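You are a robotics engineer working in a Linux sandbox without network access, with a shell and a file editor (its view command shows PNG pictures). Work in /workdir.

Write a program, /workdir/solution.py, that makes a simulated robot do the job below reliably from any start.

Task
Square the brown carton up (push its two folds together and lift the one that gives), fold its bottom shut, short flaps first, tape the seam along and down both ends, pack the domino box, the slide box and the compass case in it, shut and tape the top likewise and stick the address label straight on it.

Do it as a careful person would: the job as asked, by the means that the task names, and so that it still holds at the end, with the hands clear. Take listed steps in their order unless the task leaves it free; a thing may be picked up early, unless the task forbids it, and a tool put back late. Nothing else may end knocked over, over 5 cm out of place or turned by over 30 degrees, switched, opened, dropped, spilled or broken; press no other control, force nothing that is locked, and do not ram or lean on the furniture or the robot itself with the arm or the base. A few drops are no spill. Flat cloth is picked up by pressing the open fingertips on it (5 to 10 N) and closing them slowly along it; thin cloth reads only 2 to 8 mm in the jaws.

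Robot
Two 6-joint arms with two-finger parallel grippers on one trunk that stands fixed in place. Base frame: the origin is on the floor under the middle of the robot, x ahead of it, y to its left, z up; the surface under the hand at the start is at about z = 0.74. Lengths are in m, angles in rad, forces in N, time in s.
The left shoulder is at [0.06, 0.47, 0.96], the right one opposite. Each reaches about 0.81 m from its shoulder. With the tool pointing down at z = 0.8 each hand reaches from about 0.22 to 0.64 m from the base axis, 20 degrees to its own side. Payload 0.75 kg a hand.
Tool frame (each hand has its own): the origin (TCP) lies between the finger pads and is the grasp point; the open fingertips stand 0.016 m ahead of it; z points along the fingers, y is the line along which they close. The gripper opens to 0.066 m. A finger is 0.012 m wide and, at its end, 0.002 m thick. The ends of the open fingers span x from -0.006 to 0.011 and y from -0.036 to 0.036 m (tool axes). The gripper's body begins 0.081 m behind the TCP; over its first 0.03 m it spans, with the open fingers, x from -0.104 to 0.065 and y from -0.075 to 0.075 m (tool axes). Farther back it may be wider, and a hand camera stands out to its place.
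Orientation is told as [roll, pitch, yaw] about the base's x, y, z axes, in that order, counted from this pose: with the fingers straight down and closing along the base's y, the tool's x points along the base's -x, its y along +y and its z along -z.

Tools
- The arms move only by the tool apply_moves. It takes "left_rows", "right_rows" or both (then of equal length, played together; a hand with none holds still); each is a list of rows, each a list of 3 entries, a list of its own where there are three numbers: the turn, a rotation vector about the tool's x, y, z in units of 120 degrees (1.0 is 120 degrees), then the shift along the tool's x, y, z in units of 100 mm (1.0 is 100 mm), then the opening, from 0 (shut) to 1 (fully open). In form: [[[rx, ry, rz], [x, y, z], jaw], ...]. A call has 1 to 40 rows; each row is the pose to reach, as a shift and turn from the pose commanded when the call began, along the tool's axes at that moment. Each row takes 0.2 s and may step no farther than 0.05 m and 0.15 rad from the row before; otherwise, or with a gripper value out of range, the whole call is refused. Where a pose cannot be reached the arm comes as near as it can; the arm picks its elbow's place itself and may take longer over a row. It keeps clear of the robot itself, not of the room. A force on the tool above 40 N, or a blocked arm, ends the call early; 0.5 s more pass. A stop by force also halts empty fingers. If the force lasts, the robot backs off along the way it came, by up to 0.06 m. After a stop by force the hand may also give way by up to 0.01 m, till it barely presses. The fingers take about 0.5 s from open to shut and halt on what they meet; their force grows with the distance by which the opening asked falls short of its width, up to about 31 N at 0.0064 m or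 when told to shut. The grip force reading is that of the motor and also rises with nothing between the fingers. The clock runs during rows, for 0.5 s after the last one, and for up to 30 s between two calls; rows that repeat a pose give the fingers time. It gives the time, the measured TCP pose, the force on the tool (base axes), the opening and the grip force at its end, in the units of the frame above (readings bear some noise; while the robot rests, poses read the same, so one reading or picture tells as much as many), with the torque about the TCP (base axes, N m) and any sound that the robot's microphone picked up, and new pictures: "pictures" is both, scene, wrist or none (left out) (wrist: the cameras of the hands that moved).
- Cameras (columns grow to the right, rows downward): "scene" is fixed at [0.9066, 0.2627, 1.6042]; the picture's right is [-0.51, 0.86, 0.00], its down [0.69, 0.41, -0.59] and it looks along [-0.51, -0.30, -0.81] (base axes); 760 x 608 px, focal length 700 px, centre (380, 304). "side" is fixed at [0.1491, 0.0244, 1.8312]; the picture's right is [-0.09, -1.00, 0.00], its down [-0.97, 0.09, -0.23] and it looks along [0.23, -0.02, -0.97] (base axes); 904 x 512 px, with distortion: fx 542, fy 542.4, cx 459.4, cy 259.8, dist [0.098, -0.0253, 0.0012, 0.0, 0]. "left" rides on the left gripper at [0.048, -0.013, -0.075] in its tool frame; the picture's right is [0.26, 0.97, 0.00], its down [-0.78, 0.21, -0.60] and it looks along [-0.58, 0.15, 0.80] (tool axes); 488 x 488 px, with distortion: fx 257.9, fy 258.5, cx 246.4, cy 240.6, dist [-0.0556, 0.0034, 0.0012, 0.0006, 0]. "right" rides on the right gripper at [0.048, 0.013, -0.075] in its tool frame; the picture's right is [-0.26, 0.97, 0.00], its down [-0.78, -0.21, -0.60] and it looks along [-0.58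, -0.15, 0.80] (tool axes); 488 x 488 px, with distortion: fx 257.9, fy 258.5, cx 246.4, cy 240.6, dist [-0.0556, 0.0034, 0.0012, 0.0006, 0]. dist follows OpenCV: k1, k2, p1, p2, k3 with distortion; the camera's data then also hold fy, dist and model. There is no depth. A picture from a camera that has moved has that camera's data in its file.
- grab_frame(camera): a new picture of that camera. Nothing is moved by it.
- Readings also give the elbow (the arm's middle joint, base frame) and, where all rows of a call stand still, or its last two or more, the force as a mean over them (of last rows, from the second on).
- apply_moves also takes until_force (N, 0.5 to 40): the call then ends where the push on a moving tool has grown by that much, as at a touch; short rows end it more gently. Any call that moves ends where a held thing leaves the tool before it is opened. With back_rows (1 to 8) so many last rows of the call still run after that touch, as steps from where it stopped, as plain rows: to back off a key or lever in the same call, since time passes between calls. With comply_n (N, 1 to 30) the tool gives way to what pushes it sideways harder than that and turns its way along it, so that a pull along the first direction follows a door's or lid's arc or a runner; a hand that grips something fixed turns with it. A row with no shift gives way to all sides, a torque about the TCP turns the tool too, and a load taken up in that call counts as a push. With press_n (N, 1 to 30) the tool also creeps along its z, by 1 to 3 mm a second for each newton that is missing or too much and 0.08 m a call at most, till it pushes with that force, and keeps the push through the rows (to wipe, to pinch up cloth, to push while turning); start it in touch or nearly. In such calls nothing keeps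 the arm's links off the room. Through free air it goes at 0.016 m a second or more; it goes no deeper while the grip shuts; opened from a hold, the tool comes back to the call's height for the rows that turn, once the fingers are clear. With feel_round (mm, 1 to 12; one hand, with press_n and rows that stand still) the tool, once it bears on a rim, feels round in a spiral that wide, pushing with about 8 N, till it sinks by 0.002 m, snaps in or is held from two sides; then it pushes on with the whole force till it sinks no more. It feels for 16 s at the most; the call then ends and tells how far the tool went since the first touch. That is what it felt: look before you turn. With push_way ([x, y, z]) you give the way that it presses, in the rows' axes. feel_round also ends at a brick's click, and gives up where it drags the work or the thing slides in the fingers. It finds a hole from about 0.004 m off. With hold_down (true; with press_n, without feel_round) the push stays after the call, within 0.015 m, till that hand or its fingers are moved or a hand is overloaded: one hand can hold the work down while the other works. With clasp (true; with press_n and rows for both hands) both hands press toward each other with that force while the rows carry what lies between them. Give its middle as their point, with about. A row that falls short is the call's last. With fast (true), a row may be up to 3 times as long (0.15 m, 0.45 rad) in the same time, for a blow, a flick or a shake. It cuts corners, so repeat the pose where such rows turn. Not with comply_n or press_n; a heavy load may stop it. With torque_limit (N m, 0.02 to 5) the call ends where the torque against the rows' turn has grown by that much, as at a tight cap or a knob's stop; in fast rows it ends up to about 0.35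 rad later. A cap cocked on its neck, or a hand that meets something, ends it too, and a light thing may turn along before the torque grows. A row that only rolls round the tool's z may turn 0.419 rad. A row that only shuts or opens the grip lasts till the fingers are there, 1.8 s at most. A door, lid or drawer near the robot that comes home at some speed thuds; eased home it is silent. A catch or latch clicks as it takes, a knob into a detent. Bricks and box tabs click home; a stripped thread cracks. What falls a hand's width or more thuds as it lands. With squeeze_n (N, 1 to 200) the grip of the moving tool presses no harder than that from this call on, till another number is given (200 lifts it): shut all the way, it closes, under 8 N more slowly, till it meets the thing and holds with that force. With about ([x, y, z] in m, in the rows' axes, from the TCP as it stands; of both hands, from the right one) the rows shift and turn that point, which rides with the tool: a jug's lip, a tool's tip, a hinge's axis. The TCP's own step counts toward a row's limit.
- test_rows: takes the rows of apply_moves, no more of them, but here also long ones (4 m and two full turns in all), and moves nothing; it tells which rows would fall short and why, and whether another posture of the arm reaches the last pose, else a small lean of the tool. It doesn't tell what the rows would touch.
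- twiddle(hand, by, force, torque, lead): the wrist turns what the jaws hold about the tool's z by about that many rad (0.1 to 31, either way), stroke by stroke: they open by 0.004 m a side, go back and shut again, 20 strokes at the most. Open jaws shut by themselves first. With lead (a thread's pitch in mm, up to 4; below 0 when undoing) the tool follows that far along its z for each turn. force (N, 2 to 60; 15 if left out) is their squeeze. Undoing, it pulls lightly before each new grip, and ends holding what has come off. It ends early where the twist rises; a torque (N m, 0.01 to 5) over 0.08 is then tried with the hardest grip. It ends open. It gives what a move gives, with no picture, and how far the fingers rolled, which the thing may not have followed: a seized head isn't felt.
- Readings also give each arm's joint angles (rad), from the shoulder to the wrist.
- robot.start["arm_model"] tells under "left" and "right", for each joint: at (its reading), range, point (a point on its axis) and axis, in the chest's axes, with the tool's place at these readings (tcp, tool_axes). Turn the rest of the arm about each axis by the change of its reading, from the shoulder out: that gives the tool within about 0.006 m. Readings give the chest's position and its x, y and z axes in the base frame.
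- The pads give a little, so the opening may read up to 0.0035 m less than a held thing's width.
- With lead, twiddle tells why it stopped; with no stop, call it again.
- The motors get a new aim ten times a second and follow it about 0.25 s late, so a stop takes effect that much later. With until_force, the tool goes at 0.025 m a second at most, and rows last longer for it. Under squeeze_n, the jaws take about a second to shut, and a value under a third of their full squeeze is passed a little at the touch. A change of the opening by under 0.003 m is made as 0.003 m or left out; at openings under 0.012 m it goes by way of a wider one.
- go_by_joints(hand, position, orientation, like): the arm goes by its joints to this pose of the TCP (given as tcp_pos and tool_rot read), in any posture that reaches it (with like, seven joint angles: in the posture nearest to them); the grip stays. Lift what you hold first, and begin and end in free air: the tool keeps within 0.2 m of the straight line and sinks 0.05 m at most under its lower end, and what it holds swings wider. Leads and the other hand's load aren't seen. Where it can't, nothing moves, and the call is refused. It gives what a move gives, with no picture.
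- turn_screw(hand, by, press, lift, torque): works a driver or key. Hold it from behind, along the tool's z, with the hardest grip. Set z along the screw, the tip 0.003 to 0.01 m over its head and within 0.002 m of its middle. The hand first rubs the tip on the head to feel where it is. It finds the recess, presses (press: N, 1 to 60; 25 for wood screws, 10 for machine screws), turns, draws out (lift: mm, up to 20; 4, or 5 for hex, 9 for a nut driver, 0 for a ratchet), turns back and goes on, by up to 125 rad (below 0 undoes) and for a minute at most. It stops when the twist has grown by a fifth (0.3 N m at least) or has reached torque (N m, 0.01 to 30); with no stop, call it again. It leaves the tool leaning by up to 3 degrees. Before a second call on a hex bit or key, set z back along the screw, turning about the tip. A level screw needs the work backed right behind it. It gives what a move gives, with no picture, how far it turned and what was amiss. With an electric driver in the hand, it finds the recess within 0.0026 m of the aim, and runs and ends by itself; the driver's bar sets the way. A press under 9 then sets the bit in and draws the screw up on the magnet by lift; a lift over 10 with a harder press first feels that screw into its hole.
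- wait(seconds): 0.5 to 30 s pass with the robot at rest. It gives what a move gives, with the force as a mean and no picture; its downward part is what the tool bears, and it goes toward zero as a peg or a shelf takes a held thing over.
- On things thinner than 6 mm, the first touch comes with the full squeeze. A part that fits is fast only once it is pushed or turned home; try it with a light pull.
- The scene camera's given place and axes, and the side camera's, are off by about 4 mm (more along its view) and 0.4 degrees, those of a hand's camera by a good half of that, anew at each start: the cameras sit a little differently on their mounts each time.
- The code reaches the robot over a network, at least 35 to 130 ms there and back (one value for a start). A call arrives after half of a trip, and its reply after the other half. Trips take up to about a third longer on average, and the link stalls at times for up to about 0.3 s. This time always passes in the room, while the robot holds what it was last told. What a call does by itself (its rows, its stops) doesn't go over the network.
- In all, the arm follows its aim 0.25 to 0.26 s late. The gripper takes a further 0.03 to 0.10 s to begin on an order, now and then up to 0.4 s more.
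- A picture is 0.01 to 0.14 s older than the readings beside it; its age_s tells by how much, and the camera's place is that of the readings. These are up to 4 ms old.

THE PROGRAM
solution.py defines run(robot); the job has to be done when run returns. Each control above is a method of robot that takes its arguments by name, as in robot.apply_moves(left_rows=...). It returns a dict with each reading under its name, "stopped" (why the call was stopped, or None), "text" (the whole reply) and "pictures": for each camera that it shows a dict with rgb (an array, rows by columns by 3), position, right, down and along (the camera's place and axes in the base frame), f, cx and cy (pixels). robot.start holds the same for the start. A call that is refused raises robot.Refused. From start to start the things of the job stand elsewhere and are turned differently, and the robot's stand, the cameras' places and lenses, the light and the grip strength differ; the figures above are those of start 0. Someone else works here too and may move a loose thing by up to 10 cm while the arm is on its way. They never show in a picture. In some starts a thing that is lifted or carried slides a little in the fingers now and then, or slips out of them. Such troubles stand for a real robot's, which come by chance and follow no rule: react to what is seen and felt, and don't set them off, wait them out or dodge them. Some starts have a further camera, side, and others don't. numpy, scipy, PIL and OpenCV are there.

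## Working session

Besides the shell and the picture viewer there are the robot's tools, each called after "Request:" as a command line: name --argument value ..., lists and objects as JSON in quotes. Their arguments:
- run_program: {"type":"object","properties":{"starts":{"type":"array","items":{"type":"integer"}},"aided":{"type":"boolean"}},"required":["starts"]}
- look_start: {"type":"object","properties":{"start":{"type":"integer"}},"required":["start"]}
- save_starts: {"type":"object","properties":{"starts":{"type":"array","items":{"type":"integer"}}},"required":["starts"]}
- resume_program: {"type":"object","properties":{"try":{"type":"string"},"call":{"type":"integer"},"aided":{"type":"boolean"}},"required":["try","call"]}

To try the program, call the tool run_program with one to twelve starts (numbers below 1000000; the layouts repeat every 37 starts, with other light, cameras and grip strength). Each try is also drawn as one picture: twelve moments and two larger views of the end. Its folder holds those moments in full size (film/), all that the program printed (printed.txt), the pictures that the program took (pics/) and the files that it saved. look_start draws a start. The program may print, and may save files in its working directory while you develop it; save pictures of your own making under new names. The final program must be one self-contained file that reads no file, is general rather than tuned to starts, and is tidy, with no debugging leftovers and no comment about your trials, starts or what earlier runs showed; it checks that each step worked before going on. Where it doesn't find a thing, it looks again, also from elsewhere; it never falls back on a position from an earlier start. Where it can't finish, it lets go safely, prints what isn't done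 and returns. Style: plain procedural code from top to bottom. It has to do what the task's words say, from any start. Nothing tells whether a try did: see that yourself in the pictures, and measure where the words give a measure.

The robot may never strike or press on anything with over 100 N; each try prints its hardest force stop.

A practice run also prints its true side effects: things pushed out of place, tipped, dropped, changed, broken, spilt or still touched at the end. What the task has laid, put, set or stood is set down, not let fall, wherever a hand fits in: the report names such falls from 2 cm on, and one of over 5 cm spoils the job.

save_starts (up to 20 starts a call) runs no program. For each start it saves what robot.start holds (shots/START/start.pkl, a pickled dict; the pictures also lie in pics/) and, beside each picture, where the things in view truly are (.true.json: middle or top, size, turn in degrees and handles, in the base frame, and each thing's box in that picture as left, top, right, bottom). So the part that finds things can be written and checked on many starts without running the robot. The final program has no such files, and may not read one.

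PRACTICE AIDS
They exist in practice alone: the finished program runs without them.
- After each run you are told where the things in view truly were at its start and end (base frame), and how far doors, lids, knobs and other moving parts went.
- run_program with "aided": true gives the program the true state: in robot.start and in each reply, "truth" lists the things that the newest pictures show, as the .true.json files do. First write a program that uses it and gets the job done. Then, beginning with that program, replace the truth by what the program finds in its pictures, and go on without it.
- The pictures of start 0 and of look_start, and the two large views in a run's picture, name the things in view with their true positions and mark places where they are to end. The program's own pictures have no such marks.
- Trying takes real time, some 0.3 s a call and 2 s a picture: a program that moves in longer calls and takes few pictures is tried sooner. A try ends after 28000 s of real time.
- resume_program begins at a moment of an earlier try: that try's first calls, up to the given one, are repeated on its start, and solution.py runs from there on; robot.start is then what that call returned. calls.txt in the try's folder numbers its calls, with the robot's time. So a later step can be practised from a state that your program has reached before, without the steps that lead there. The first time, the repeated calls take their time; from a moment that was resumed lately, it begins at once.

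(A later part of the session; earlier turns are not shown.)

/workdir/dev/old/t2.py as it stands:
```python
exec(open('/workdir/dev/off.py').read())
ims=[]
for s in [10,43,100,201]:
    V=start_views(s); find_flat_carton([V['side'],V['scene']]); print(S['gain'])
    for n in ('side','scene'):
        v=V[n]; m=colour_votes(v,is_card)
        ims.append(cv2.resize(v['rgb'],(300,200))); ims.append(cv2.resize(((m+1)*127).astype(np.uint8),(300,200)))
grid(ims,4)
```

```bash
cd /workdir/dev; cat p8_tape.py; cat x40.py
```

```text
# ------------------------------------------------ turning the carton about

CORNER = np.array([LENGTH / 2 + CARD, BREADTH / 2 + CARD])


def round_edge(point, out, up, lean, roll, back=0.0):
    """Open jaws astride an edge of the carton; the fingers lean from along the edge (0) to square on it (90 degrees)."""
    a = np.radians(lean)
    return tip(point + (back - 0.033 + 0.006 * abs(np.cos(a))) * out, frame(-out * np.sin(a) - up * np.cos(a), roll * np.cross(up, out)))


def turn_carton(place, yaw):
    """Take the carton by two opposite edges and slide it to a place, with its seam at this yaw."""
    goal = planar(*place, yaw - ALONG, deck()[2, 3])

    def way():
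        return [between(deck(), goal, t) for t in np.linspace(0, 1, int(gap(deck(), goal)[1] / 0.2) + 3)]

    def prepare():
        paths = []
        for hand in HANDS:
            point, out, options = np.r_[-SIGN[hand] * CORNER[::-1], -0.022], -SIGN[hand] * unit(X + Y), []
            for lean, roll in [(lean, roll) for lean in (20, 30, 40) for roll in (1, -1)]:
                H, off_ = round_edge(point, out, Z, lean, roll), shifted(round_edge(point, out, Z, lean, roll, 0.025), 0.02 * Z)
                if any(clearance(hand, q, S['things']['carton'], 1, first=14) > 0.006 for q in postures(hand, deck() @ H)):
                    options.append([deck() @ off_] + [T @ H for T in way()] + [goal @ off_])
            paths.append(enter(hand, options, obstacles(['carton']), 1))
        return paths

    for _ in range(3):
        distance, angle = gap(deck(), goal)
        if distance < 0.012 and angle < 0.06:
            return
        paths, start = meet_carton(prepare), deck()
        holds_ = [inv(start) @ path[1] for path in paths]
        move(*(path[1] for path in paths), step=0.008)
        for T in way():
            force = 6 * T[:3, :3] @ unit(np.r_[CORNER[::-1], 0])
            move(*(T @ H for H in holds_), forces={'left': -force, 'right': force}, step=0.012, angle=0.06, rows=4)
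        push(left=np.zeros(3), right=np.zeros(3))
        move(*(goal @ inv(start) @ path[0] for path in paths), step=0.012)
        note_carton(goal @ inv(start) @ S['carton'])
        find_carton((1,) + (6,) * 8)
    raise Failed('the carton does not turn')


def turn_over():
    """Clasp the carton by two opposite edges and roll it about its diagonal onto its bottom."""
    slant = np.arctan2(CORNER[1], CORNER[0])
    goal = planar(*SITE, slant, TABLE + 0.078 + CARD)

    def way():
        start = deck() @ pose([0, 0, -0.078], turn(-slant * Z))
        middle = planar(*(start[:2, 3] + SITE) / 2, 0, 0.98)
        rise, sink = ([(T, 0), (shifted(T, 0.03 * Z), 0), (between(shifted(T, (0.98 - T[2, 3]) * Z), middle, 0.4), 0.6)] for T in (start, goal))
        return [(T, 0, k) for T, k in rise] + [(middle, a, 1) for a in range(0, 181, 15)] + [(T, 180, k) for T, k in sink[::-1]]

    def clasp(hand, roll, T, rolled, share, back=0.0):
        out = rot(Y, rolled) @ turn((slant - np.pi / 4) * Z) @ (-SIGN[hand] * Y)
        lean = 50 + 40 * share
        return T @ round_edge(-SIGN[hand] * np.linalg.norm(CORNER) * Y, out, rot(Y, rolled) @ Z, lean if rolled < 90 else 180 - lean, roll, back)

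    def prepare():
        return [enter(hand, [[clasp(hand, roll, *way()[0], 0.04)] + [clasp(hand, roll, *stage) for stage in way()]
                             + [clasp(hand, roll, *way()[-1], 0.04)] for roll in (1, -1)], obstacles(['carton']), 1) for hand in HANDS]

    glance()
    clear_zone(site_zone())
    paths, stages = meet_carton(prepare), way()
    move(*(path[1] for path in paths), step=0.008)
    for first, last in ((0, 0), (1, 1), (2, 2), (3, 3), (4, 15), (16, 16), (17, 17), (18, 18)):
        force = 6 * stages[last][0][:3, 1]
        move(*(path[first + 1:last + 2] for path in paths), forces={'left': -force, 'right': force}, step=0.012, angle=0.08,
             rows=4 if first == last else 2)
    peek()  # DEV
    push(left=np.zeros(3), right=np.zeros(3))
    move(*(path[-1] for path in paths), step=0.012)
    note_carton(goal @ pose(R=rot(Y, 180)) @ inv(stages[0][0]) @ S['carton'])
    find_carton((1,) + (6,) * 8)


# ------------------------------------------------------------------ taping

ROLLER = np.array([0.141, -0.05, 0])
# How the hand holds the gun: the TCP in the gun's frame, then the gun's swing, twist and roll between the fingers.
GUN_HUNG = np.array([-0.063, -0.017, -0.012, np.radians(47), 0, 0])
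GUN_BALLS = np.array([[x, -0.017, 0, 0.018] for x in np.arange(-0.14, -0.03, 0.025)]
                     + [[*corner, 0.024] for corner in drum(0.036, 0.0085, 0.032, -0.008, 0.008).reshape(9, -1, 3)[:, :2].reshape(-1, 3)]
                     + [[x, y, z, 0.017] for x, y in ((0.10, -0.03), (0.125, -0.025), (0.137, -0.046)) for z in (-0.014, 0.014)]
                     + [[x, -0.038, -0.027, 0.012] for x in np.arange(-0.02, 0.1, 0.025)])


def gun_grip(grasp):
    return pose(grasp[:3], turn(-grasp[4] * Z) @ turn(-grasp[3] * Y) @ turn(grasp[5] * X) @ GUN_GRASP[:3, :3])


def load_gun(grasp):
    G = inv(gun_grip(grasp))
    S['grasp'], S['point']['right'] = grasp, apply(G, ROLLER)
    S['load']['right'] = np.c_[apply(G, GUN_BALLS[:, :3]), GUN_BALLS[:, 3]]
    S['weight']['right'] = (apply(G, [0.02, 0, 0]), 3.4)


def unload(hand):
    for key in ('load', 'point', 'weight'):
        S[key].pop(hand, None)


def see_gun(twist):
    """Note how the gun lies between the fingers, given about how far it is twisted. Gives its twist in degrees."""
    check(width('right') > 0.012, 'the tape gun has slipped out of the hand')
    T, views, best = tool('right'), look(*fixed_cameras(), 'right'), (0, None)
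    for change in ([0] * 6, [0.012, 0, 0.02, 0, 0, 0], [0, 0, 0, -0.15, 0, 0]):
        if best[0] < 0.45:
            start = np.r_[S['grasp'][:4], np.radians(twist), 0] + change
            grasp, spread, counts = refine(views, lambda x: (T @ inv(gun_grip(x)))[None], silhouette(KINDS['tape gun'][1]), start,
                                           [0.006, 0.002, 0.006, 0.06, 0.08, 0.02], [30, 20, 12, 8, 5, 3, 3])
            best = max(best, (counts[:, 0].sum() / (counts[:, 1].sum() + 20), grasp), key=lambda fit: fit[0])
            report_gun(views, grasp, spread, counts)  # DEV
    load_gun(best[1] if best[0] > 0.3 else np.r_[S['grasp'][:4], np.radians(twist), 0])
    return np.degrees(S['grasp'][4])


def rolling(s, z, lean, twist, x=0.0):
    """Tool pose with the gun's roller at s along the seam and z over the deck; the gun leans the way that it goes."""
    a = np.radians(lean)
    R = np.column_stack([[0, -np.sin(a), -np.cos(a)], [0, -np.cos(a), np.sin(a)], -X])
    return deck() @ pose([x, s, z] - R @ ROLLER, R) @ gun_grip(np.r_[S['grasp'][:4], np.radians(twist), S['grasp'][5]])


def roller():
    """Where the roller is, in the deck's frame."""
    return apply(inv(deck()) @ tool('right'), S['point']['right'])


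def plan_seam():
    stages = [(-0.15, 0.03, 12, 0), (-0.15, -0.056, 0, 0), (-0.12, 0, 4, 8), (-0.11, 0, 37, 8), (0, 0, 45, 8), (0.108, 0, 60, 8),
              (0.128, -0.008, 65, -5), (0.12, -0.05, 60, -8), (0.15, -0.05, 36, -6)]
    return rate('right', [rolling(*stage) for stage in stages], obstacles(['carton']), None)


def take_gun():
    """Take the gun by its handle and let it swing down against the hand; again, where it doesn't hang as it should."""
    for _ in range(4):
        above, *arc = approach('right', 'tape gun', plan_gun, 0.8)
        move(right=arc[0], step=0.015)
        settle(right=arc[0])
        grip(right=0, rest=6)
        if holds('right', 0.022) and move(right=arc[1:], step=0.012) and holds('right', 0.022):
            S['rest'] = S['place'].pop('tape gun')
            del S['things']['tape gun']
            load_gun(GUN_HUNG)
            move(right=shifted(arc[-1], 0.04 * Z))
            see_gun(0)
            log('  seam', plan_seam()[0])  # DEV
            if np.all(np.abs(S['grasp'] - GUN_HUNG)[:4] < [0.015, 0.01, 0.01, 0.12]) and plan_seam()[1] is not None:
                return
            put_gun()
        else:
            grip(right=0.8)
            move(right=shifted(aimed('right'), 0.06 * Z))
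    raise Failed('the tape gun can not be grasped')


def put_gun():
    """Set the gun down where it was, roller first, and let it swing flat."""
    gun = S['rest']
    mark, q, (above, *arc) = plan_gun(shifted(gun, gun[:3, :3] @ (S['grasp'] - GUN_HUNG)[:3]))
    check(q is not None, 'the tape gun can not be put back')
    travel('right', nearest('right', shifted(arc[-1], 0.03 * Z), q[-1]), None, 0.015)
    move(right=arc[:1:-1], step=0.012)
    unload('right')
    move(right=arc[1::-1], step=0.008)
    settle(right=arc[0])
    grip(right=0.8)
    move(right=above, step=0.02)
    find_thing('tape gun', look(*fixed_cameras(), 'right'), [(gun[:2, 3], 0.1)])


def lay_tape():
    """One strip up the far end, along the seam and down the near end, while the left hand holds the carton down."""
    wall, r = 0.1245, 0.0115

    def prepare():
        paths = [[deck() @ tip([0, 0.01, z], rot(Z, -swing_) @ frame(rot(X, -lean) @ -Z, -X)) for z in (0.075, 0.03, 0.003)]
                 for lean, swing_ in ((55, 0), (52, 15))]
        return [enter('left', paths, obstacles(['carton']), 1, 0.008)]

    (path,) = meet_carton(prepare)
    move(left=path[1:], step=0.008)
    push(left=-20 * Z)
    set_flaps(upper_flaps()[:2], [90, 90])
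    see_carton((1,) + (1,) * 8)
    t = deck()[:3, 1]
    mark, q = plan_seam()
    check(q is not None, 'the tape gun does not reach the seam')
    travel('right', q[0], None, 0.012)
    twist = see_gun(0)
    move(right=rolling(-0.14, -0.052, 0, twist), step=0.012)
    settle(0.002, right=rolling(-0.14, -0.052, 0, twist))
    move(right=rolling(-wall, -0.052, 2, twist), step=0.006)
    move(right=rolling(-wall, -0.046, 2, 7), forces={'right': 6.5 * t}, rows=5)
    twist = see_gun(8)
    move(right=rolling(-wall, 0.002, 4, twist), step=0.005)
    for s, z, lean, along, down in ((-0.124, 0.004, 35, 6, 0), (-0.12, 0.018, 37, 5.5, 0), (-0.085, r, 38, 2, 7)):
        move(right=rolling(s, z, lean, twist - 1), forces={'right': along * t - down * Z}, step=0.004, angle=0.05)
    twist = see_gun(6)
    move(left=shifted(aimed('left'), 0.025 * Z + 0.03 * t), forces={'left': np.zeros(3)}, rows=4)
    path = enter('left', [[deck() @ tip([0.058, 0.03, z], frame(rot(Y, 52) @ -Z, Y)) for z in (0.028, 0.003)]], obstacles(['carton']), 0, 0.008)
    move(left=path[1], step=0.008)
    push(left=-20 * Z)
    move(right=[rolling(-0.03, r, 42, twist), rolling(0.085, r, 54, twist + 1)], step=0.006)
    twist = see_gun(8)
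    s = 0.085 + np.clip(0.106 - roller()[1], 0, 0.04)
    move(right=rolling(s, r, 58, twist), step=0.004, angle=0.04)
    see_gun(twist)
    move(right=rolling(0.11, r + 0.002, 60, -4), forces={'right': np.zeros(3)}, step=0.003, rows=6)
    twist = see_gun(-1)
    move(right=[rolling(wall, r + 0.002, 62, twist), rolling(wall + 0.005, r - 0.006, 64, twist), rolling(wall + 0.005, -0.005, 66, twist)], step=0.004, angle=0.04)
    twist = see_gun(twist)
    settle(0.002, 2, right=rolling(wall + 0.002, -0.005, 66, twist))
    move(right=rolling(wall, -0.01, 60, -7), forces={'right': -6.5 * t}, rows=7)
    twist = see_gun(-7)
    move(right=rolling(wall, -0.052, 60, twist), step=0.005)
    see_gun(twist)  # DEV
    move(right=rolling(wall + 0.002, -0.052, 50, twist), forces={'right': -4 * t}, step=0.004, angle=0.04)
    move(right=rolling(wall + 0.0044, -0.052, 37, twist), step=0.004, angle=0.04)
    see_gun(twist)  # DEV
    move(right=rolling(0.15, -0.05, 36, -5.5), forces={'right': np.zeros(3)}, step=0.005)
    move(right=rolling(0.14, 0.05, 45, -5.5), step=0.008)
    move(left=shifted(aimed('left'), 0.05 * Z + 0.03 * deck()[:3, 0]), right=rolling(0.05, 0.09, 45, -5.5), forces={'left': np.zeros(3)}, rows=4)
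    see_gun(-5)


def turn_for_taping():
    glance()
    clear_zone(site_zone())
    turn_carton(SITE, TURNED)


def tape_seam():
    take_gun()
    lay_tape()
    put_gun()
    find_carton((1,) + (3,) * 8)
    keep('tape', pack_views(look(*fixed_cameras(), *HANDS)))  # DEV
    check(np.all(S['shape'][upper_flaps()[:2] - 3] > np.radians(80)), 'the tape does not hold the flaps')

def gun_truth(what):
    look('scene'); t = true_pose('tape gun'); T = tool('right') @ inv(gun_grip(S['grasp'])); D = inv(deck())
    c, h = apply(inv(T), t['centre'] + off()), apply(inv(T), t['handles'][0] + off())
    v = c - h; yaw = np.arctan2(v[1], v[0]) - np.arctan2(0.017, 0.093); pit = np.arctan2(-v[2], np.hypot(v[0], v[1]))
    W = D @ T @ pose(c, turn([0, 0, yaw]) @ turn([0, pit, 0]))
    log('  ', what, np.round(apply(W, ROLLER) * 1000).astype(int), 'tw %.1f p %.1f' % (np.degrees(yaw + S['grasp'][4]), np.degrees(pit)), 'tilt', t['tilt'], 'F', np.round(D[:3, :3] @ LINK['last']['right_wrist_force']).astype(int), 'w%.1f' % (1000 * width('right')), heard())
def experiment(robot):
    take_gun(); g = S['grasp'].copy(); g[4:] = 0; load_gun(g)
    def at(s, z, lean, tw, tilt=0, yaw=0, x=0):
        P = deck() @ pose([x, s, z])
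        return P @ pose(R=rot(Y, tilt) @ rot(Z, yaw)) @ inv(P) @ rolling(s, z, lean, tw, x)
    q = rate('right', [at(-0.09, 0.05, 45, 0), at(0.09, 0.05, 45, 0)], obstacles(['carton']), None)[1]
    travel('right', q[0], None, 0.012); mark('gun')
    for lean, F, tw, tilt, yaw in ((45, 1, 2, 0, 0), (45, 2.5, 4, 0, 0), (45, 4, 5, 0, 0), (25, 5, 3, 0, 0), (25, 5, 3, 3, 0), (25, 5, 3, -3, 0), (25, 5, 3, 0, 8), (25, 5, 3, 0, -8), (55, 4, 5, 0, 0)):
        log('lean', lean, 'F', F, 'tilt', tilt, 'yaw', yaw, heard())
        z = 0.0125 + 0.024 * np.sin(np.radians(abs(tilt)))
        move(right=at(-0.09, 0.04, lean, 0, tilt, yaw)); move(right=at(-0.09, z, lean, tw, tilt, yaw), forces={'right': -F * Z}, step=0.005)
        for s in (-0.03, 0.03, 0.09):
            move(right=at(s, z, lean, tw, tilt, yaw), step=0.006); gun_truth(s)
        move(right=at(0.09, 0.03, lean, -2, tilt, yaw), forces={'right': 0 * Z}, step=0.005); a = heard()
        for h in (0.05, 0.07, 0.1): move(right=at(0.09, h, lean, -2, tilt, yaw), step=0.005); a += '|' + heard()
        log('   up', a)
    peek()
```

```bash
cd /workdir/dev; cat ../runs/070_start2/log.txt | cut -c1-200 | tail -80; cat h1.py | sed -n '/def tape_seam/,/^def [a-z_]*(/p' | head -120
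```

```text
  THING tape gun     [ 0.361 -0.335] 6 err [-3.1 -0.3] 0.9 spread [0.1 0.1] 9/83 93/155 212/272
  THING tape gun     [ 0.361 -0.335] 6 err [-3.2 -0.4] 0.9 spread [0.1 0.1] 212/272
  GUN [-65 -17 -13] [46.  -0.5 -1. ] at [-253 -309  -85] true [-253 -309  -86] lean 40 F [ 0 -1 -6] w21.6 52/89 81/132 116/147 
  seam 0.4343222224404634
== MARK gun 479
lean 45 F 1 tilt 0 yaw 0 
   -0.03 [  3 -45  27] tw 3.0 p 0.8 tilt 89 F [-3 -2  0] w21.8 
   0.03 [ 4 16 26] tw 2.7 p 0.8 tilt 88 F [-4 -2  0] w21.8 
   0.09 [ 4 75 27] tw 3.1 p 1.0 tilt 89 F [-3 -3  0] w21.8 
   up |||
lean 45 F 2.5 tilt 0 yaw 0 
   -0.03 [  4 -39  23] tw 3.8 p 1.1 tilt 89 F [-3 -2  1] w22.1 
   0.03 [ 3 18 22] tw 4.2 p 0.6 tilt 89 F [-3 -3  2] w22.1 
   0.09 [ 2 77 22] tw 4.4 p 0.8 tilt 89 F [-2 -2  2] w22.1 
   up |||
lean 45 F 4 tilt 0 yaw 0 
   -0.03 [  4 -39  21] tw 6.3 p 0.8 tilt 88 F [-3 -3  1] w23.0 
   0.03 [ 3 16 23] tw 7.4 p 0.4 tilt 88 F [-2 -2  1] w23.0 
   0.09 [ 2 77 22] tw 7.1 p 0.5 tilt 89 F [-3 -3  1] w23.3 
   up |||
lean 25 F 5 tilt 0 yaw 0 
   -0.03 [ 17 -25  14] tw 0.3 p 4.1 tilt 95 F [ 6 -1  3] w21.6 
   0.03 [16 33 14] tw 0.3 p 4.0 tilt 94 F [-4 -1  5] w21.6 
   0.09 [16 81 14] tw 0.9 p 4.2 tilt 94 F [-3 -4  4] w21.6 
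   up |||
lean 25 F 5 tilt 3 yaw 0 
   -0.03 [ 15 -32  12] tw 0.9 p 4.2 tilt 91 F [6 0 4] w21.6 
   0.03 [13 27 13] tw 1.2 p 3.5 tilt 90 F [-5 -1  3] w21.6 
   0.09 [15 84 13] tw 1.6 p 4.3 tilt 90 F [-2 -2  3] w21.6 
   up |||
lean 25 F 5 tilt -3 yaw 0 
   -0.03 [ 13 -32  14] tw 1.1 p 4.1 tilt 96 F [ 6 -1  4] w21.6 
   0.03 [13 24 15] tw 1.6 p 3.6 tilt 96 F [-4 -2  3] w21.6 
   0.09 [10 79 14] tw 2.1 p 2.7 tilt 95 F [-3 -3  2] w21.8 
   up |||
lean 25 F 5 tilt 0 yaw 8 
   -0.03 [  9 -30  14] tw 0.8 p 2.7 tilt 93 F [ 5 -1  4] w21.6 
   0.03 [11 27 14] tw 1.8 p 2.6 tilt 92 F [3 0 4] w21.6 
   0.09 [10 79 13] tw 2.8 p 2.5 tilt 91 F [-3 -2  3] w21.8 
   up |||
lean 25 F 5 tilt 0 yaw -8 
   -0.03 [ 11 -35  14] tw 1.3 p 3.1 tilt 93 F [ 5 -1  4] w21.6 
   0.03 [10 21 13] tw 1.8 p 2.8 tilt 92 F [-2 -2  4] w21.6 
   0.09 [ 9 76 13] tw 2.4 p 3.1 tilt 92 F [-2 -3  3] w21.8 
   up |||
lean 55 F 4 tilt 0 yaw 0 
   -0.03 [ 12 -37  13] tw 5.6 p 4.1 tilt 91 F [-4 -3  1] w22.8 
   0.03 [10 21 13] tw 5.9 p 3.4 tilt 91 F [-3 -3  1] w22.8 
   0.09 [10 81 13] tw 6.2 p 3.7 tilt 91 F [-4 -3  0] w22.8 
   up |||
     C [0.319, -0.099, 0.864] yaw -21.0 tilt 90 corner 88 88 bottom 82,90,90,90 top ?,?,-0,0
def tape_seam():
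    G = S['G']; D = deck(); t = D[:3, 1]; near = flap_of(-D[:3, 0]); far = flap_of(D[:3, 0])
    def at(s, z, L, tw=6, x=0): return gun_at(apply(D, [x, s, z]), t, L) @ pose(G[:3, 3], rot(Z, -tw) @ G[:3, :3])
    def see(*c): look('scene', *c); true_roller(G); log('         ', heard())
    def side(x, s, az, z=0): return D @ tip([x, s, z + 0.003], rot(Z, az) @ frame(rot(Y, 52) @ -Z, Y))
    F = 6.5; e = 0.114; r = 0.0125 - 0.002
    q, path = best('left', [[hold_flaps(0.01, z, 55, -1) for z in (0.07, 0.03, 0)]], obstacles(['carton']), 1)
    travel('left', q[0], 1, 0.008); move(left=path[1:], step=0.008); move(forces={'left': -20 * Z}, rows=4); peek(); set_flap(near, 90); set_flap(far, 90)
    q, path = best('right', [[at(-0.15, 0.03, 12), at(-0.15, -0.05, 0), at(-0.11, 0, 10), at(-0.1, 0, 40), at(0, 0, 45), at(0.12, 0, 55), at(0.135, -0.012, 63), at(0.12, -0.05, 60)]], FURN(), 0.3); log(np.degrees(q[::3]).round())
    travel('right', q[0], None, 0.012); move(right=at(-0.15, -0.05, 0), step=0.012); see()
    move(right=at(-e - r, -0.05, 2), step=0.006); move(forces={'right': F * t}, rows=5); see()
    move(right=at(-e - r, 0.002, 4), step=0.005); see()
    for s, z, L, fs, fz in ((-0.124, 0.004, 35, 6, 0), (-0.12, 0.018, 37, 5.5, 0), (-0.09, r, 38, 2, -7)):
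        move(right=at(s, z, L), forces={'right': fs * t + fz * Z}, step=0.004, angle=0.05); see()
    move(left=hold_flaps(0.08, 0, 55, -1), right=at(-0.03, r, 42), forces={'left': -10 * Z}, step=0.008); see('left')
    move(left=shifted(aimed('left'), 0.025 * Z), forces={'left': 0 * Z}, rows=4)
    way = [S['aim']['left']]
    for T in (side(0.045, 0.09, 75, 0.025), side(0.058, 0.07, 30, 0.025), side(0.058, 0.03, 0, 0.025)): way.append(nearest('left', T, way[-1]))
    log(np.degrees(way).round())
    swing({'left': way[1:]}, {'left': 0}); move(left=side(0.058, 0.03, 0), step=0.008)
    move(forces={'left': -20 * Z}, rows=4); see('left')
    move(jaws={'right': 0}); mark('half')
    move(right=at(0.105, r, 50), step=0.006); see()
    move(right=at(0.120, r - 0.002, 50), forces={'right': -5 * Z}, step=0.003); see()
    move(right=at(0.135, 0.010, 55, 0), forces={'right': 0 * Z}, step=0.004, rows=4); see()
    move(right=at(0.135, -0.012, 63, 0, 0.008), step=0.005, angle=0.05); see()
    move(right=at(e + r, -0.012, 63, 0, 0.008), step=0.004); see(); move(right=at(e + r, -0.014, 60, -5.5, 0.012), forces={'right': -F * t}, rows=6); see()
    move(right=at(e + r, -0.05, 60, -5.5, 0.012), step=0.005); see('left')
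    for L in (50, 44, 38): move(right=at(e + r + (60 - L) * 0.0002, -0.05, L, -5.5, 0.012), forces={'right': -4 * t}, step=0.004, angle=0.04); see()
    move(right=at(0.15, -0.05, 36, -5.5), forces={'right': 0 * Z}, step=0.005); see()
    move(right=at(0.14, 0.05, 45, -5.5), step=0.008); move(right=at(0.05, 0.09, 45, -5.5)); see('side'); show('carton')
    move(left=shifted(aimed('left'), 0.04 * Z), forces={'left': 0 * Z}, rows=4)
    move(jaws={'right': 0}); mark('cut')
```

```bash
cd /workdir/dev; cat p1_base.py; cat dev_rt.py
```

```text
"""Set up, pack, tape and label the brown carton."""
import cv2
import numpy as np
from scipy.ndimage import map_coordinates
from scipy.sparse.csgraph import dijkstra
from scipy.spatial import ConvexHull
from scipy.spatial.distance import cdist
from scipy.spatial.transform import Rotation

TABLE = 0.74
X, Y, Z = np.eye(3)
DOWN = np.diag([-1.0, 1.0, -1.0])
HANDS = ('left', 'right')
SIGN = {'left': -1.0, 'right': 1.0}

# What the program knows: commands, calibration and where things are.
S = {'cmd': {}, 'aim': {}, 'way': {}, 'force': {}, 'jaw': {}, 'cal': {}, 'gain': {}, 'mount': {}, 'things': {}, 'load': {},
     'point': {}, 'weight': {}, 'place': {}}
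LINK = {}


class Failed(Exception):
    """A step that can't be finished."""


def check(condition, complaint):
    if not condition:
        raise Failed(complaint)


# ---------------------------------------------------------------- geometry

def unit(v):
    v = np.asarray(v, float)
    return v / np.linalg.norm(v)


def turn(vector):
    return cv2.Rodrigues(np.asarray(vector, float))[0]


def rot(axis, degrees):
    return turn(unit(axis) * np.radians(degrees))


def pose(p=(0, 0, 0), R=np.eye(3)):
    T = np.eye(4)
    T[:3, :3] = R
    T[:3, 3] = p
    return T


def small(x):
    """Pose from a shift and a rotation vector."""
    return pose(x[:3], turn(x[3:6]))


def planar(x, y, yaw, z=TABLE):
    return pose([x, y, z], turn([0, 0, yaw]))


def yaw_of(T):
    return np.arctan2(T[1, 0], T[0, 0])


def wrap(angle):
    return (angle + np.pi) % (2 * np.pi) - np.pi


def inv(T):
    return pose(-T[:3, :3].T @ T[:3, 3], T[:3, :3].T)


def apply(T, points):
    return np.asarray(points, float) @ T[:3, :3].T + T[:3, 3]


def shifted(T, d):
    return pose(T[:3, 3] + d, T[:3, :3])


def frame(z, y):
    """Axes with the given z, and y as near as can be to the given one."""
    z = unit(z)
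    y = unit(np.asarray(y, float) - z * np.dot(y, z))
    return np.column_stack([np.cross(y, z), y, z])


def tip(p, R):
    """Tool pose that puts the middle between the fingertips at p."""
    return pose(np.asarray(p, float) - R @ [0.002, 0, 0.016], R)


def lattice(xs, ys, z, count=24):
    return np.stack(np.meshgrid(np.linspace(*xs, count), np.linspace(*ys, count), [z]), -1).reshape(-1, 3)


def rotvec(R):
    return Rotation.from_matrix(R).as_rotvec()


def between(A, B, t):
    R = A[:3, :3] @ turn(t * rotvec(A[:3, :3].T @ B[:3, :3]))
    return pose(A[:3, 3] + t * (B[:3, 3] - A[:3, 3]), R)


def gap(A, B):
    cos = (np.trace(A[:3, :3].T @ B[:3, :3]) - 1) / 2
    return np.linalg.norm(A[:3, 3] - B[:3, 3]), np.arccos(np.clip(cos, -1, 1))


# -------------------------------------------------------------- kinematics

LIMITS = np.array([[-3.054, 3.054], [-1.815, 1.222], [0.035, 3.107],
                   [-3.054, 3.054], [-1.833, 2.199], [-3.054, 3.054]])
LINKS = np.array([[0, 0, 0], [0, 0, 0], [0.0595, 0, 0.3], [0, 0, 0.2], [0, 0, 0.1], [0, 0, 0.1997]])
STIFFNESS = np.array([70, 270, 240, 80, 120, 6.0])
FRICTION = np.array([0.0016, 0.0130, 0.0068, 0.002, 0.002, 0.002])
# An arm's calibration: joint offsets (6), base pose (6), camera mount (6).
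ARM_PRIOR = np.r_[np.radians([1, 1, 1, 3, 3, 3]), [0.007] * 3, np.radians([0.8, 0.8, 0.01]),
                  [0.002] * 3, np.radians([0.25] * 3)]
NOMINAL = np.zeros(18)


def shoulder(hand, cal):
    return shifted(small(cal[6:12]), [0.06, -0.47 * SIGN[hand], 0.96])


def chain(hand, q, cal=None):
    """Frames of the six links; the last is the tool's."""
    cal = S['cal'][hand] if cal is None else cal
    T, frames = shoulder(hand, cal), []
    for j, angle in enumerate(q + cal[:6]):
        T = T @ pose(LINKS[j], turn(angle * (Y if j in (1, 2, 4) else SIGN[hand] * Z)))
        frames.append(T)
    return frames


def fk(hand, q, cal=None):
    return chain(hand, q, cal)[-1]


def postures(hand, T, cal=None):
    """Joint readings for a tool pose: none, or one for each way the wrist can bend."""
    cal = S['cal'][hand] if cal is None else cal
    s, T = SIGN[hand], inv(shoulder(hand, cal)) @ T
    w = T[:3, 3] - LINKS[5, 2] * T[:3, 2]
    upper, lower, crank = np.hypot(0.3, 0.0595), 0.3, np.arctan2(0.0595, 0.3)
    cos = (w @ w - upper ** 2 - lower ** 2) / (2 * upper * lower)
    if abs(cos) > 1:
        return []
    waist, bend = np.arctan2(w[1], w[0]), np.arccos(cos)
    lift = np.arctan2(np.hypot(w[0], w[1]), w[2]) - np.arctan2(lower * np.sin(bend), upper + lower * cos) - crank
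    M = (turn(waist * Z) @ turn((lift + bend + crank) * Y)).T @ T[:3, :3]
    pitch = np.arccos(np.clip(M[2, 2], -1, 1))
    return [wrap(np.array([s * waist, lift, bend + crank, s * np.arctan2(k * M[1, 2], k * M[0, 2]), k * pitch,
                           s * np.arctan2(k * M[2, 1], -k * M[2, 0])]) - cal[:6]) for k in (1, -1)]


def margin(q):
    """How far the joints are from their ends and from a stretched elbow."""
    return min(np.min(q - LIMITS[:, 0]), np.min(LIMITS[:, 1] - q), q[2] - 0.36)


def nearest(hand, T, like, cal=None):
    found = [q for q in postures(hand, T, cal) if margin(q) > 0.02]
    return min(found, key=lambda q: np.abs(q - like).sum()) if found else None


def sag(hand, q):
    """How far gravity pulls the joints from their command."""
    F = chain(hand, q, NOMINAL)
    masses = [(1, 0.8, apply(F[1], [0.04, 0, 0.2])), (2, 0.32, apply(F[2], [0, 0, 0.1])),
              (2, 0.41, apply(F[3], [0, 0, 0.05])), (2, 0.7, apply(F[4], [0, 0, 0.1]))]
    out = np.zeros(6)
    for j in (1, 2):
        out[j] = 0.0026 * sum(F[j][:3, 1] @ np.cross(c - F[j][:3, 3], -9.81 * m * Z) for k, m, c in masses if k >= j)
    return out


def lead(hand, q, force):
    """How far the command has to lie ahead of the joints to bear the load and to push with this force."""
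    F = chain(hand, q)
    middle, weight = S['weight'].get(hand, (np.zeros(3), 0))
    points = apply(F[5], [S['point'].get(hand, [0, 0, 0.016]), middle])
    axes = [T[:3, 1] if j in (1, 2, 4) else SIGN[hand] * T[:3, 2] for j, T in enumerate(F)]
    return np.array([axis @ np.cross(points - T[:3, 3], [force, weight * Z]).sum(0) for axis, T in zip(axes, F)]) / STIFFNESS


def read_pose(hand, reply):
    return pose(reply[hand + '_tcp_pos'], Rotation.from_euler('xyz', reply[hand + '_tool_rot']).as_matrix() @ DOWN)


def joints(hand):
    """The joint readings, refined by the finer reading of the tool's place."""
    q = np.delete(LINK['last'][hand + '_joint angles'], 2)
    fine = min(postures(hand, read_pose(hand, LINK['last']), NOMINAL) or [q], key=lambda p: np.abs(p - q).sum())
    return fine if np.abs(fine - q).max() < 0.01 else q


def tool(hand):
    """Where the tool truly is."""
    return fk(hand, joints(hand))


def aimed(hand):
    """Where the tool was last sent."""
    return fk(hand, S['aim'][hand])


def width(hand):
    return LINK['last'][hand + '_width']


# ------------------------------------------------------------------ motion

def call(name, **args):
    reply = getattr(LINK['robot'], name)(**args)
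    if name != 'grab_frame':
        LINK['last'] = reply
    after_call(name, reply)  # DEV
    return reply


def resync(hand, q=None):
    """Give the arm a command that is known exactly: this posture, or to stay where it is."""
    q = joints(hand) if q is None else q
    T = fk(hand, q - sag(hand, q), NOMINAL)
    call('go_by_joints', hand=hand, position=T[:3, 3].tolist(), like=np.insert(q, 2, 0).tolist(),
         orientation=Rotation.from_matrix(T[:3, :3] @ DOWN).as_euler('xyz').tolist())
    S['cmd'][hand], S['aim'][hand], S['way'][hand], S['force'][hand] = T, q, np.zeros(6), np.zeros(3)


def follow(hand, poses, start=None):
    """Joint path through the poses, or None if the arm can't follow them."""
    q, path = S['aim'][hand] if start is None else start, []
    for T in poses:
        new = nearest(hand, T, q)
        if new is None or np.abs(new - q).max() > 0.9:
            return None
        q = new
        path.append(q)
    return path


def subdivide(ways, step, angle, rows=1):
    """Cut the hands' way points into common small steps."""
    out = {hand: [] for hand in ways}
    for k in range(max(len(way) for way in ways.values()) - 1):
        legs = {hand: (way[min(k, len(way) - 1)], way[min(k + 1, len(way) - 1)]) for hand, way in ways.items()}
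        sizes = [gap(*leg) for leg in legs.values()]
        n = int(max(rows, *(np.ceil(max(d / step, a / angle) - 1e-6) for d, a in sizes)))
        for hand, leg in legs.items():
            out[hand] += [between(*leg, (i + 1) / n) for i in range(n)]
    return out


def play(paths, jaws=None, rest=0, forces=None, **options):
    """Run joint paths, one row for each point, making up for sag and friction and adding the forces to push with."""
    S['jaw'].update(jaws or {})
    poses = {}
    for hand, path in paths.items():
        poses[hand], q, way = [S['cmd'][hand]], S['aim'][hand], S['way'][hand]
        before = S['force'][hand]
        S['force'][hand] = np.asarray((forces or {}).get(hand, before), float)
        ahead = q + lead(hand, q, before)
        for k, q in enumerate(path):
            behind, ahead = ahead, q + lead(hand, q, before + (S['force'][hand] - before) * (k + 1) / len(path))
            way = np.clip(way + (ahead - behind) / 0.002, -1, 1)
            poses[hand].append(fk(hand, ahead - sag(hand, q) + way * FRICTION, NOMINAL))
        poses[hand] += poses[hand][-1:] * rest
        S['aim'][hand], S['way'][hand] = q, way
    poses = subdivide(poses, 0.048, 0.145)
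    for i in range(0, len(next(iter(poses.values()))), 40):
        args = dict(options)
        for hand in paths:
            steps = [inv(S['cmd'][hand]) @ T for T in poses[hand][i:i + 40]]
            args[hand + '_rows'] = [[(rotvec(D[:3, :3]) / np.radians(120)).tolist(), (10 * D[:3, 3]).tolist(), S['jaw'][hand]]
                                    for D in steps]
            S['cmd'][hand] = poses[hand][i:i + 40][-1]
        reply = call('apply_moves', **args)
        if reply['stopped'] or 'out of reach' in reply['text']:
            for hand in paths:
                resync(hand)
            return False
    return True


def move(left=None, right=None, jaws=None, step=0.03, angle=0.11, rest=0, forces=None, rows=1, **options):
    """Move the hands in straight lines through one pose or a list of poses each."""
    goals = {'left': left, 'right': right}
    ways = {}
    for hand in HANDS:
        if goals[hand] is not None or hand in (jaws or {}) or hand in (forces or {}):
            goal = aimed(hand) if goals[hand] is None else goals[hand]
            ways[hand] = [aimed(hand)] + (goal if isinstance(goal, list) else [goal])
    paths = {hand: follow(hand, poses) for hand, poses in subdivide(ways, step, angle, rows).items()}
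    for hand, path in paths.items():
        if path is None:
            raise Failed('the %s arm does not reach' % hand)
    return play(paths, jaws, rest, forces, **options)


def swing(goals, jaws=None, speed=1.0):
    """Move by joints, through one posture or a list of postures for each hand."""
    ways = {hand: [S['aim'][hand]] + (goal if isinstance(goal, list) else [goal]) for hand, goal in goals.items()}
    paths = {hand: [] for hand in goals}
    for k in range(max(len(way) for way in ways.values()) - 1):
        legs = {hand: (way[min(k, len(way) - 1)], way[min(k + 1, len(way) - 1)]) for hand, way in ways.items()}
        n = 1
        for hand, (a, b) in legs.items():
            poses = [fk(hand, a + t * (b - a)) for t in np.linspace(0, 1, 9)]
            d, r = 8 * np.max([gap(A, B) for A, B in zip(poses, poses[1:])], 0)
            n = max(n, int(np.ceil(max(d / 0.033, r / 0.115, np.abs(b - a).max() / 0.2) / speed)))
        for hand, (a, b) in legs.items():
            paths[hand] += [a + (i + 1) / n * (b - a) for i in range(n)]
    return play(paths, jaws)


def grip(rest=3, **jaws):
    return move(jaws=jaws, rest=rest)


# ---- DEV runtime
import sys, pickle, base64, time, traceback
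np.set_printoptions(precision=4, suppress=True, linewidth=220)
def log(*a, **k):
    with open('log.txt', 'a') as f: print(*a, file=f, **k)
def after_call(name, r):
    S['n'] = S.get('n', 0) + 1
    if name != 'grab_frame': LINK.pop('truth', None)
    if r.get('truth') is not None: LINK.setdefault('truth', {}).update({t['name']: t for t in r['truth']})
    if name == 'grab_frame': return
    s = '#%d t=%.0f' % (S['n'], r['time_s'])
    for h in HANDS:
        if h in S['aim'] and LINK.get('was' + h) is not S['aim'][h]:
            LINK['was' + h] = S['aim'][h]
            M, C = tool(h), aimed(h)
            LINK.setdefault('raw', []).append((h, joints(h), S['cmd'][h], r[h + '_wrist_force'], r[h + '_ft_torque'], S['aim'][h]))
            s += ' | %s %s e%s r%s F%s w%.1f' % (h[0], np.round(M[:3, 3], 3), np.round((M[:3, 3] - C[:3, 3]) * 1000).astype(int), np.round(np.degrees(rotvec(M[:3, :3] @ C[:3, :3].T)), 1), np.round(r[h + '_wrist_force']).astype(int), r[h + '_width'] * 1000)
    if r['stopped']: s += ' STOP ' + str(r['stopped'])[:110]
    extra = [l for l in r['text'].split('\n') if not l.startswith(('stops so far', 'stopped in', 'left_', 'right_', 'chest', 'time_s', 'left joints', 'right joints'))]
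    for l in extra:
        if l.startswith('heard'): LINK.setdefault('heard', []).append(l[7:])
    if LINK.get('quiet') == 2: extra = [l for l in extra if not l.startswith('heard')]
    if not LINK.get('quiet') or r['stopped'] or extra: log(' '.join(s.split()), *extra)
def mark(name):
    log('== MARK', name, S.get('n', 0))
    S['last'] = {k: v for k, v in LINK['last'].items() if k not in ('pictures', 'truth')}
    pickle.dump(S, open('mark_%s.pkl' % name, 'wb'))
def show(*names):
    T = LINK.get('truth', {})
    now = lambda n: '%.0f' % T['brown carton ' + n]['now'] if 'brown carton ' + n in T else '?'
    for n, t in T.items():
        if any(k in n for k in names) and 'now' not in t and 'centre' in t and n != 'brown carton': log('     T', n, t['centre'], 'yaw', t['yaw'], 'tilt', t['tilt'], t['foot_top_z'])
    if 'carton' in names and T:
        t = T.get('brown carton')
        log('     C', *([t['centre'], 'yaw', t['yaw'], 'tilt', t['tilt']] if t else []), 'corner', now('left wall'), now('right wall'), *[e + ' ' + ','.join(now('%s %s flap' % (w, e)) for w in ('front', 'right', 'back', 'left')) for e in ('bottom', 'top')])
def peek(*names, cam='side'):
    v = look(cam); show('carton', *names); return v[0]
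def keep(name, x):
    LINK['kept'] = LINK.get('kept', 0) + 1
    pickle.dump(x, open('keep_%03d_%s.pkl' % (S.get('n', 0), name), 'wb'))
def true_carton():
    """carton frame from the truth: front wall's middle, and flap pivots"""
    T = LINK.get('truth', {}); g = lambda n: T.get('brown carton ' + n)
    out = {}
    for k, n in enumerate(['front', 'right', 'back', 'left']):
        for e, (end, off) in enumerate((('bottom', 4), ('top', 8))):
            t = g('%s %s flap' % (n, end))
            if t: out[off + k] = (np.array(t['centre']), t['now'])
    return out
def report_carton(views, T, shape, spread, counts):
    P = plates(T, shape); tr = true_carton(); e = ''
    if tr:
        C = np.array([c for c, a in tr.values()]) + off()
        E = min((np.array([P[k - k % 4 + (k + r) % 4][:3, 3] for k in tr]) - C for r in (0, 2)), key=lambda E: np.abs(E).sum()) * 1000
        e = 'err %s dev %s' % (np.round(E.mean(0)).astype(int), np.round(np.abs(E - E.mean(0)).max(0)).astype(int))
    log('  FIT', np.round(T[:3, 3], 3), 'yaw %.0f' % np.degrees(yaw_of(T)), ','.join('%.0f' % a for a in np.degrees(shape)), '%.2f' % (counts[:, 0].sum() / (counts[:, 1].sum() + 20)), ' '.join('%d/%d' % tuple(c) for c in counts), e)
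def heard():
    h = LINK.pop('heard', []); return ','.join(h)
TRUE_NAME = {'tape gun': 'blue tape gun', 'label': 'address label'}
def report_thing(name, views, place, spread, counts):
    t = LINK.get('truth', {}).get(TRUE_NAME.get(name, name)); e = ''
    if t: e = 'err %s %.1f' % (np.round((place[:2] - t['centre'][:2] - off()[:2]) * 1000, 1), (np.degrees(place[2]) - t['yaw'] + 90) % 180 - 90 if name in BOXES else (np.degrees(place[2]) - t['yaw'] + 180) % 360 - 180)
    log('  THING %-12s' % name, np.round(place[:2], 3), '%.0f' % np.degrees(wrap(place[2])), e, 'spread', np.round(spread[:2] * 1000, 1), ' '.join('%d/%d' % tuple(c) for c in counts))
def off(): return S.get('off', np.zeros(3))
def note_offset(place):
    t = LINK.get('truth', {}).get('brown carton')
    if t:
        S['off'] = np.r_[apply(planar(*place), [-0.075, 0, 0])[:2] - t['centre'][:2], 0]; log('OFF', S['off'] * 1000, 'yaw', round(np.degrees(place[2]) - t['yaw'], 1))
def pack_views(views): return dict(views=[{k: (x.astype(np.float16) if k == 'rgb' else x) for k, x in v.items() if k != 'soft'} for v in views], truth=LINK.get('truth'), S={k: x for k, x in S.items() if k != 'last'})
def true_pose(name):
    t = LINK.get('truth', {}).get(TRUE_NAME.get(name, name))
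    return t
def report_held(name, hand, G, views, spread, counts):
    t = true_pose(name); e = ''; T = tool(hand) @ inv(G)
    if t:
        e = 'err(tool) %s' % np.round(tool(hand)[:3, :3].T @ (T[:3, 3] - t['centre'] - off()) * 1000, 1)
        if 'handles' in t:
            v = tool(hand)[:3, :3].T @ (np.array(t['centre']) - t['handles'][0]); e += ' true lam %.1f' % np.degrees(np.arctan2(v[2], v[0]))
    log('  HELD', name, np.round(G[:3, 3] * 1000, 1), 'lam %.1f' % np.degrees(np.arctan2(G[0, 2], abs(G[0, 0]))), e, 'spread', np.round(spread[[0, 2, 4]] * [1000, 1000, 57], 1), ' '.join('%d/%d' % tuple(c) for c in counts))
    keep('held', dict(pack_views(views), G=G, name=name, hand=hand, T=tool(hand)))
def report_gun(views, g, spread, counts):
    t = true_pose('tape gun'); T = tool('right') @ inv(gun_grip(g)); e = ''; D = inv(deck())
    if t:
        c, h = apply(inv(T), t['centre'] + off()), apply(inv(T), t['handles'][0] + off())
        v = c - h; yaw = np.arctan2(v[1], v[0]) - np.arctan2(0.017, 0.093); pit = np.arctan2(-v[2], np.hypot(v[0], v[1]))
        e = 'true %s' % np.round(apply(D @ T @ pose(c, turn([0, 0, yaw]) @ turn([0, pit, 0])), ROLLER) * 1000).astype(int)
    x = (D @ T)[:3, 0]
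    log('  GUN', np.round(g[:3] * 1000).astype(int), np.degrees(g[3:]).round(1), 'at', np.round(apply(D @ T, ROLLER) * 1000).astype(int), e, 'lean %.0f' % np.degrees(np.arctan2(-x[1], -x[2])),
        'F', np.round(D[:3, :3] @ LINK['last']['right_wrist_force']).astype(int), 'w%.1f' % (1000 * width('right')), ' '.join('%d/%d' % tuple(c) for c in counts), heard())
    keep('gun', dict(pack_views(views), g=g, T=tool('right')))
def dev_run(robot, first, last, resume=None, without=()):
    import zlib
    LINK.update(quiet=2, without=without)
    try:
        if resume:
            S.update(pickle.loads(zlib.decompress(base64.b64decode(resume)))); LINK.update(robot=robot, last=robot.start)
            if 'left_tcp_pos' not in robot.start: LINK['last'] = S['last']
        else: begin(robot)
        if 'experiment' in globals(): return experiment(robot)
        for k in range(first, last + 1):
            t0 = time.time(); STEPS[k][1](); h = heard()
            log('STEP', k, STEPS[k][0], 'done t=%.0f' % LINK['last']['time_s'], 'real %.0f' % (time.time() - t0), h[:80]); mark(str(k + 1))
    except Exception as e:
        log('FAIL', traceback.format_exc()[-700:]); print('FAIL', repr(e)[:200])
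        try: look(*fixed_cameras(), *HANDS); show('carton')
        except Exception: pass
```

```bash
cd /workdir/dev; cat mont.py; cat /tmp/t2.py; python3 - <<'E'
import cv2,numpy as np
r='/workdir/runs/070_start2/pics/'
ims=[cv2.imread(r+n+'.png') for n in ('536_scene','572_scene','632_scene')]
print([i.shape for i in ims])
out=np.hstack([cv2.resize(i[60:360,100:400],None,fx=1.6,fy=1.6,interpolation=cv2.INTER_CUBIC) for i in ims])
cv2.imwrite('/workdir/tmp/a.png',out)
E
```

```text
import sys, cv2, numpy as np, os
def mont(files, out, cols=3, w=620, crop=None):
    ims=[]
    for f in files:
        im=cv2.imread(f)
        if crop: im=im[crop[1]:crop[3],crop[0]:crop[2]]
        s=w/im.shape[1]
        im=cv2.resize(im,None,fx=s,fy=s,interpolation=cv2.INTER_CUBIC if s>1 else cv2.INTER_AREA)[:, :w]
        if im.shape[1]<w: im=cv2.copyMakeBorder(im,0,0,0,w-im.shape[1],0)
        cv2.putText(im,os.path.basename(f)[:-4],(5,18),0,0.6,(0,255,0),2); ims.append(im)
    rows=[]
    for i in range(0,len(ims),cols):
        r=ims[i:i+cols]; H=max(x.shape[0] for x in r)
        r=[cv2.copyMakeBorder(x,0,H-x.shape[0],0,0,0) for x in r]+[np.zeros((H,w,3),np.uint8)]*(cols-len(r))
        rows.append(np.hstack(r))
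    cv2.imwrite(out,np.vstack(rows),[cv2.IMWRITE_JPEG_QUALITY,90])
if __name__=='__main__':
    a=sys.argv[1:]; crop=None
    if a[2].startswith('c='): crop=list(map(int,a.pop(2)[2:].split(',')))
    mont(a[2:],'/workdir/tmp/v.jpg',int(a[0]),int(a[1]),crop)
exec(open('/workdir/dev/off.py').read())
run=sys.argv[1]; ims=[]
for f in sorted(glob.glob('/workdir/runs/%s/keep_*_tape.pkl'%run.replace(':','_start'))):
    K=kept(run,int(f.split('_')[-2]))
    for v in K['views']: ims.append(crop(v,np.clip(v['rgb'],0,255),block_corners(*S['things']['carton']).reshape(-1,3)))
grid(ims,4,w=int(sys.argv[2]) if len(sys.argv)>2 else 380)
[(608, 760, 3), (608, 760, 3), (608, 760, 3)]
```

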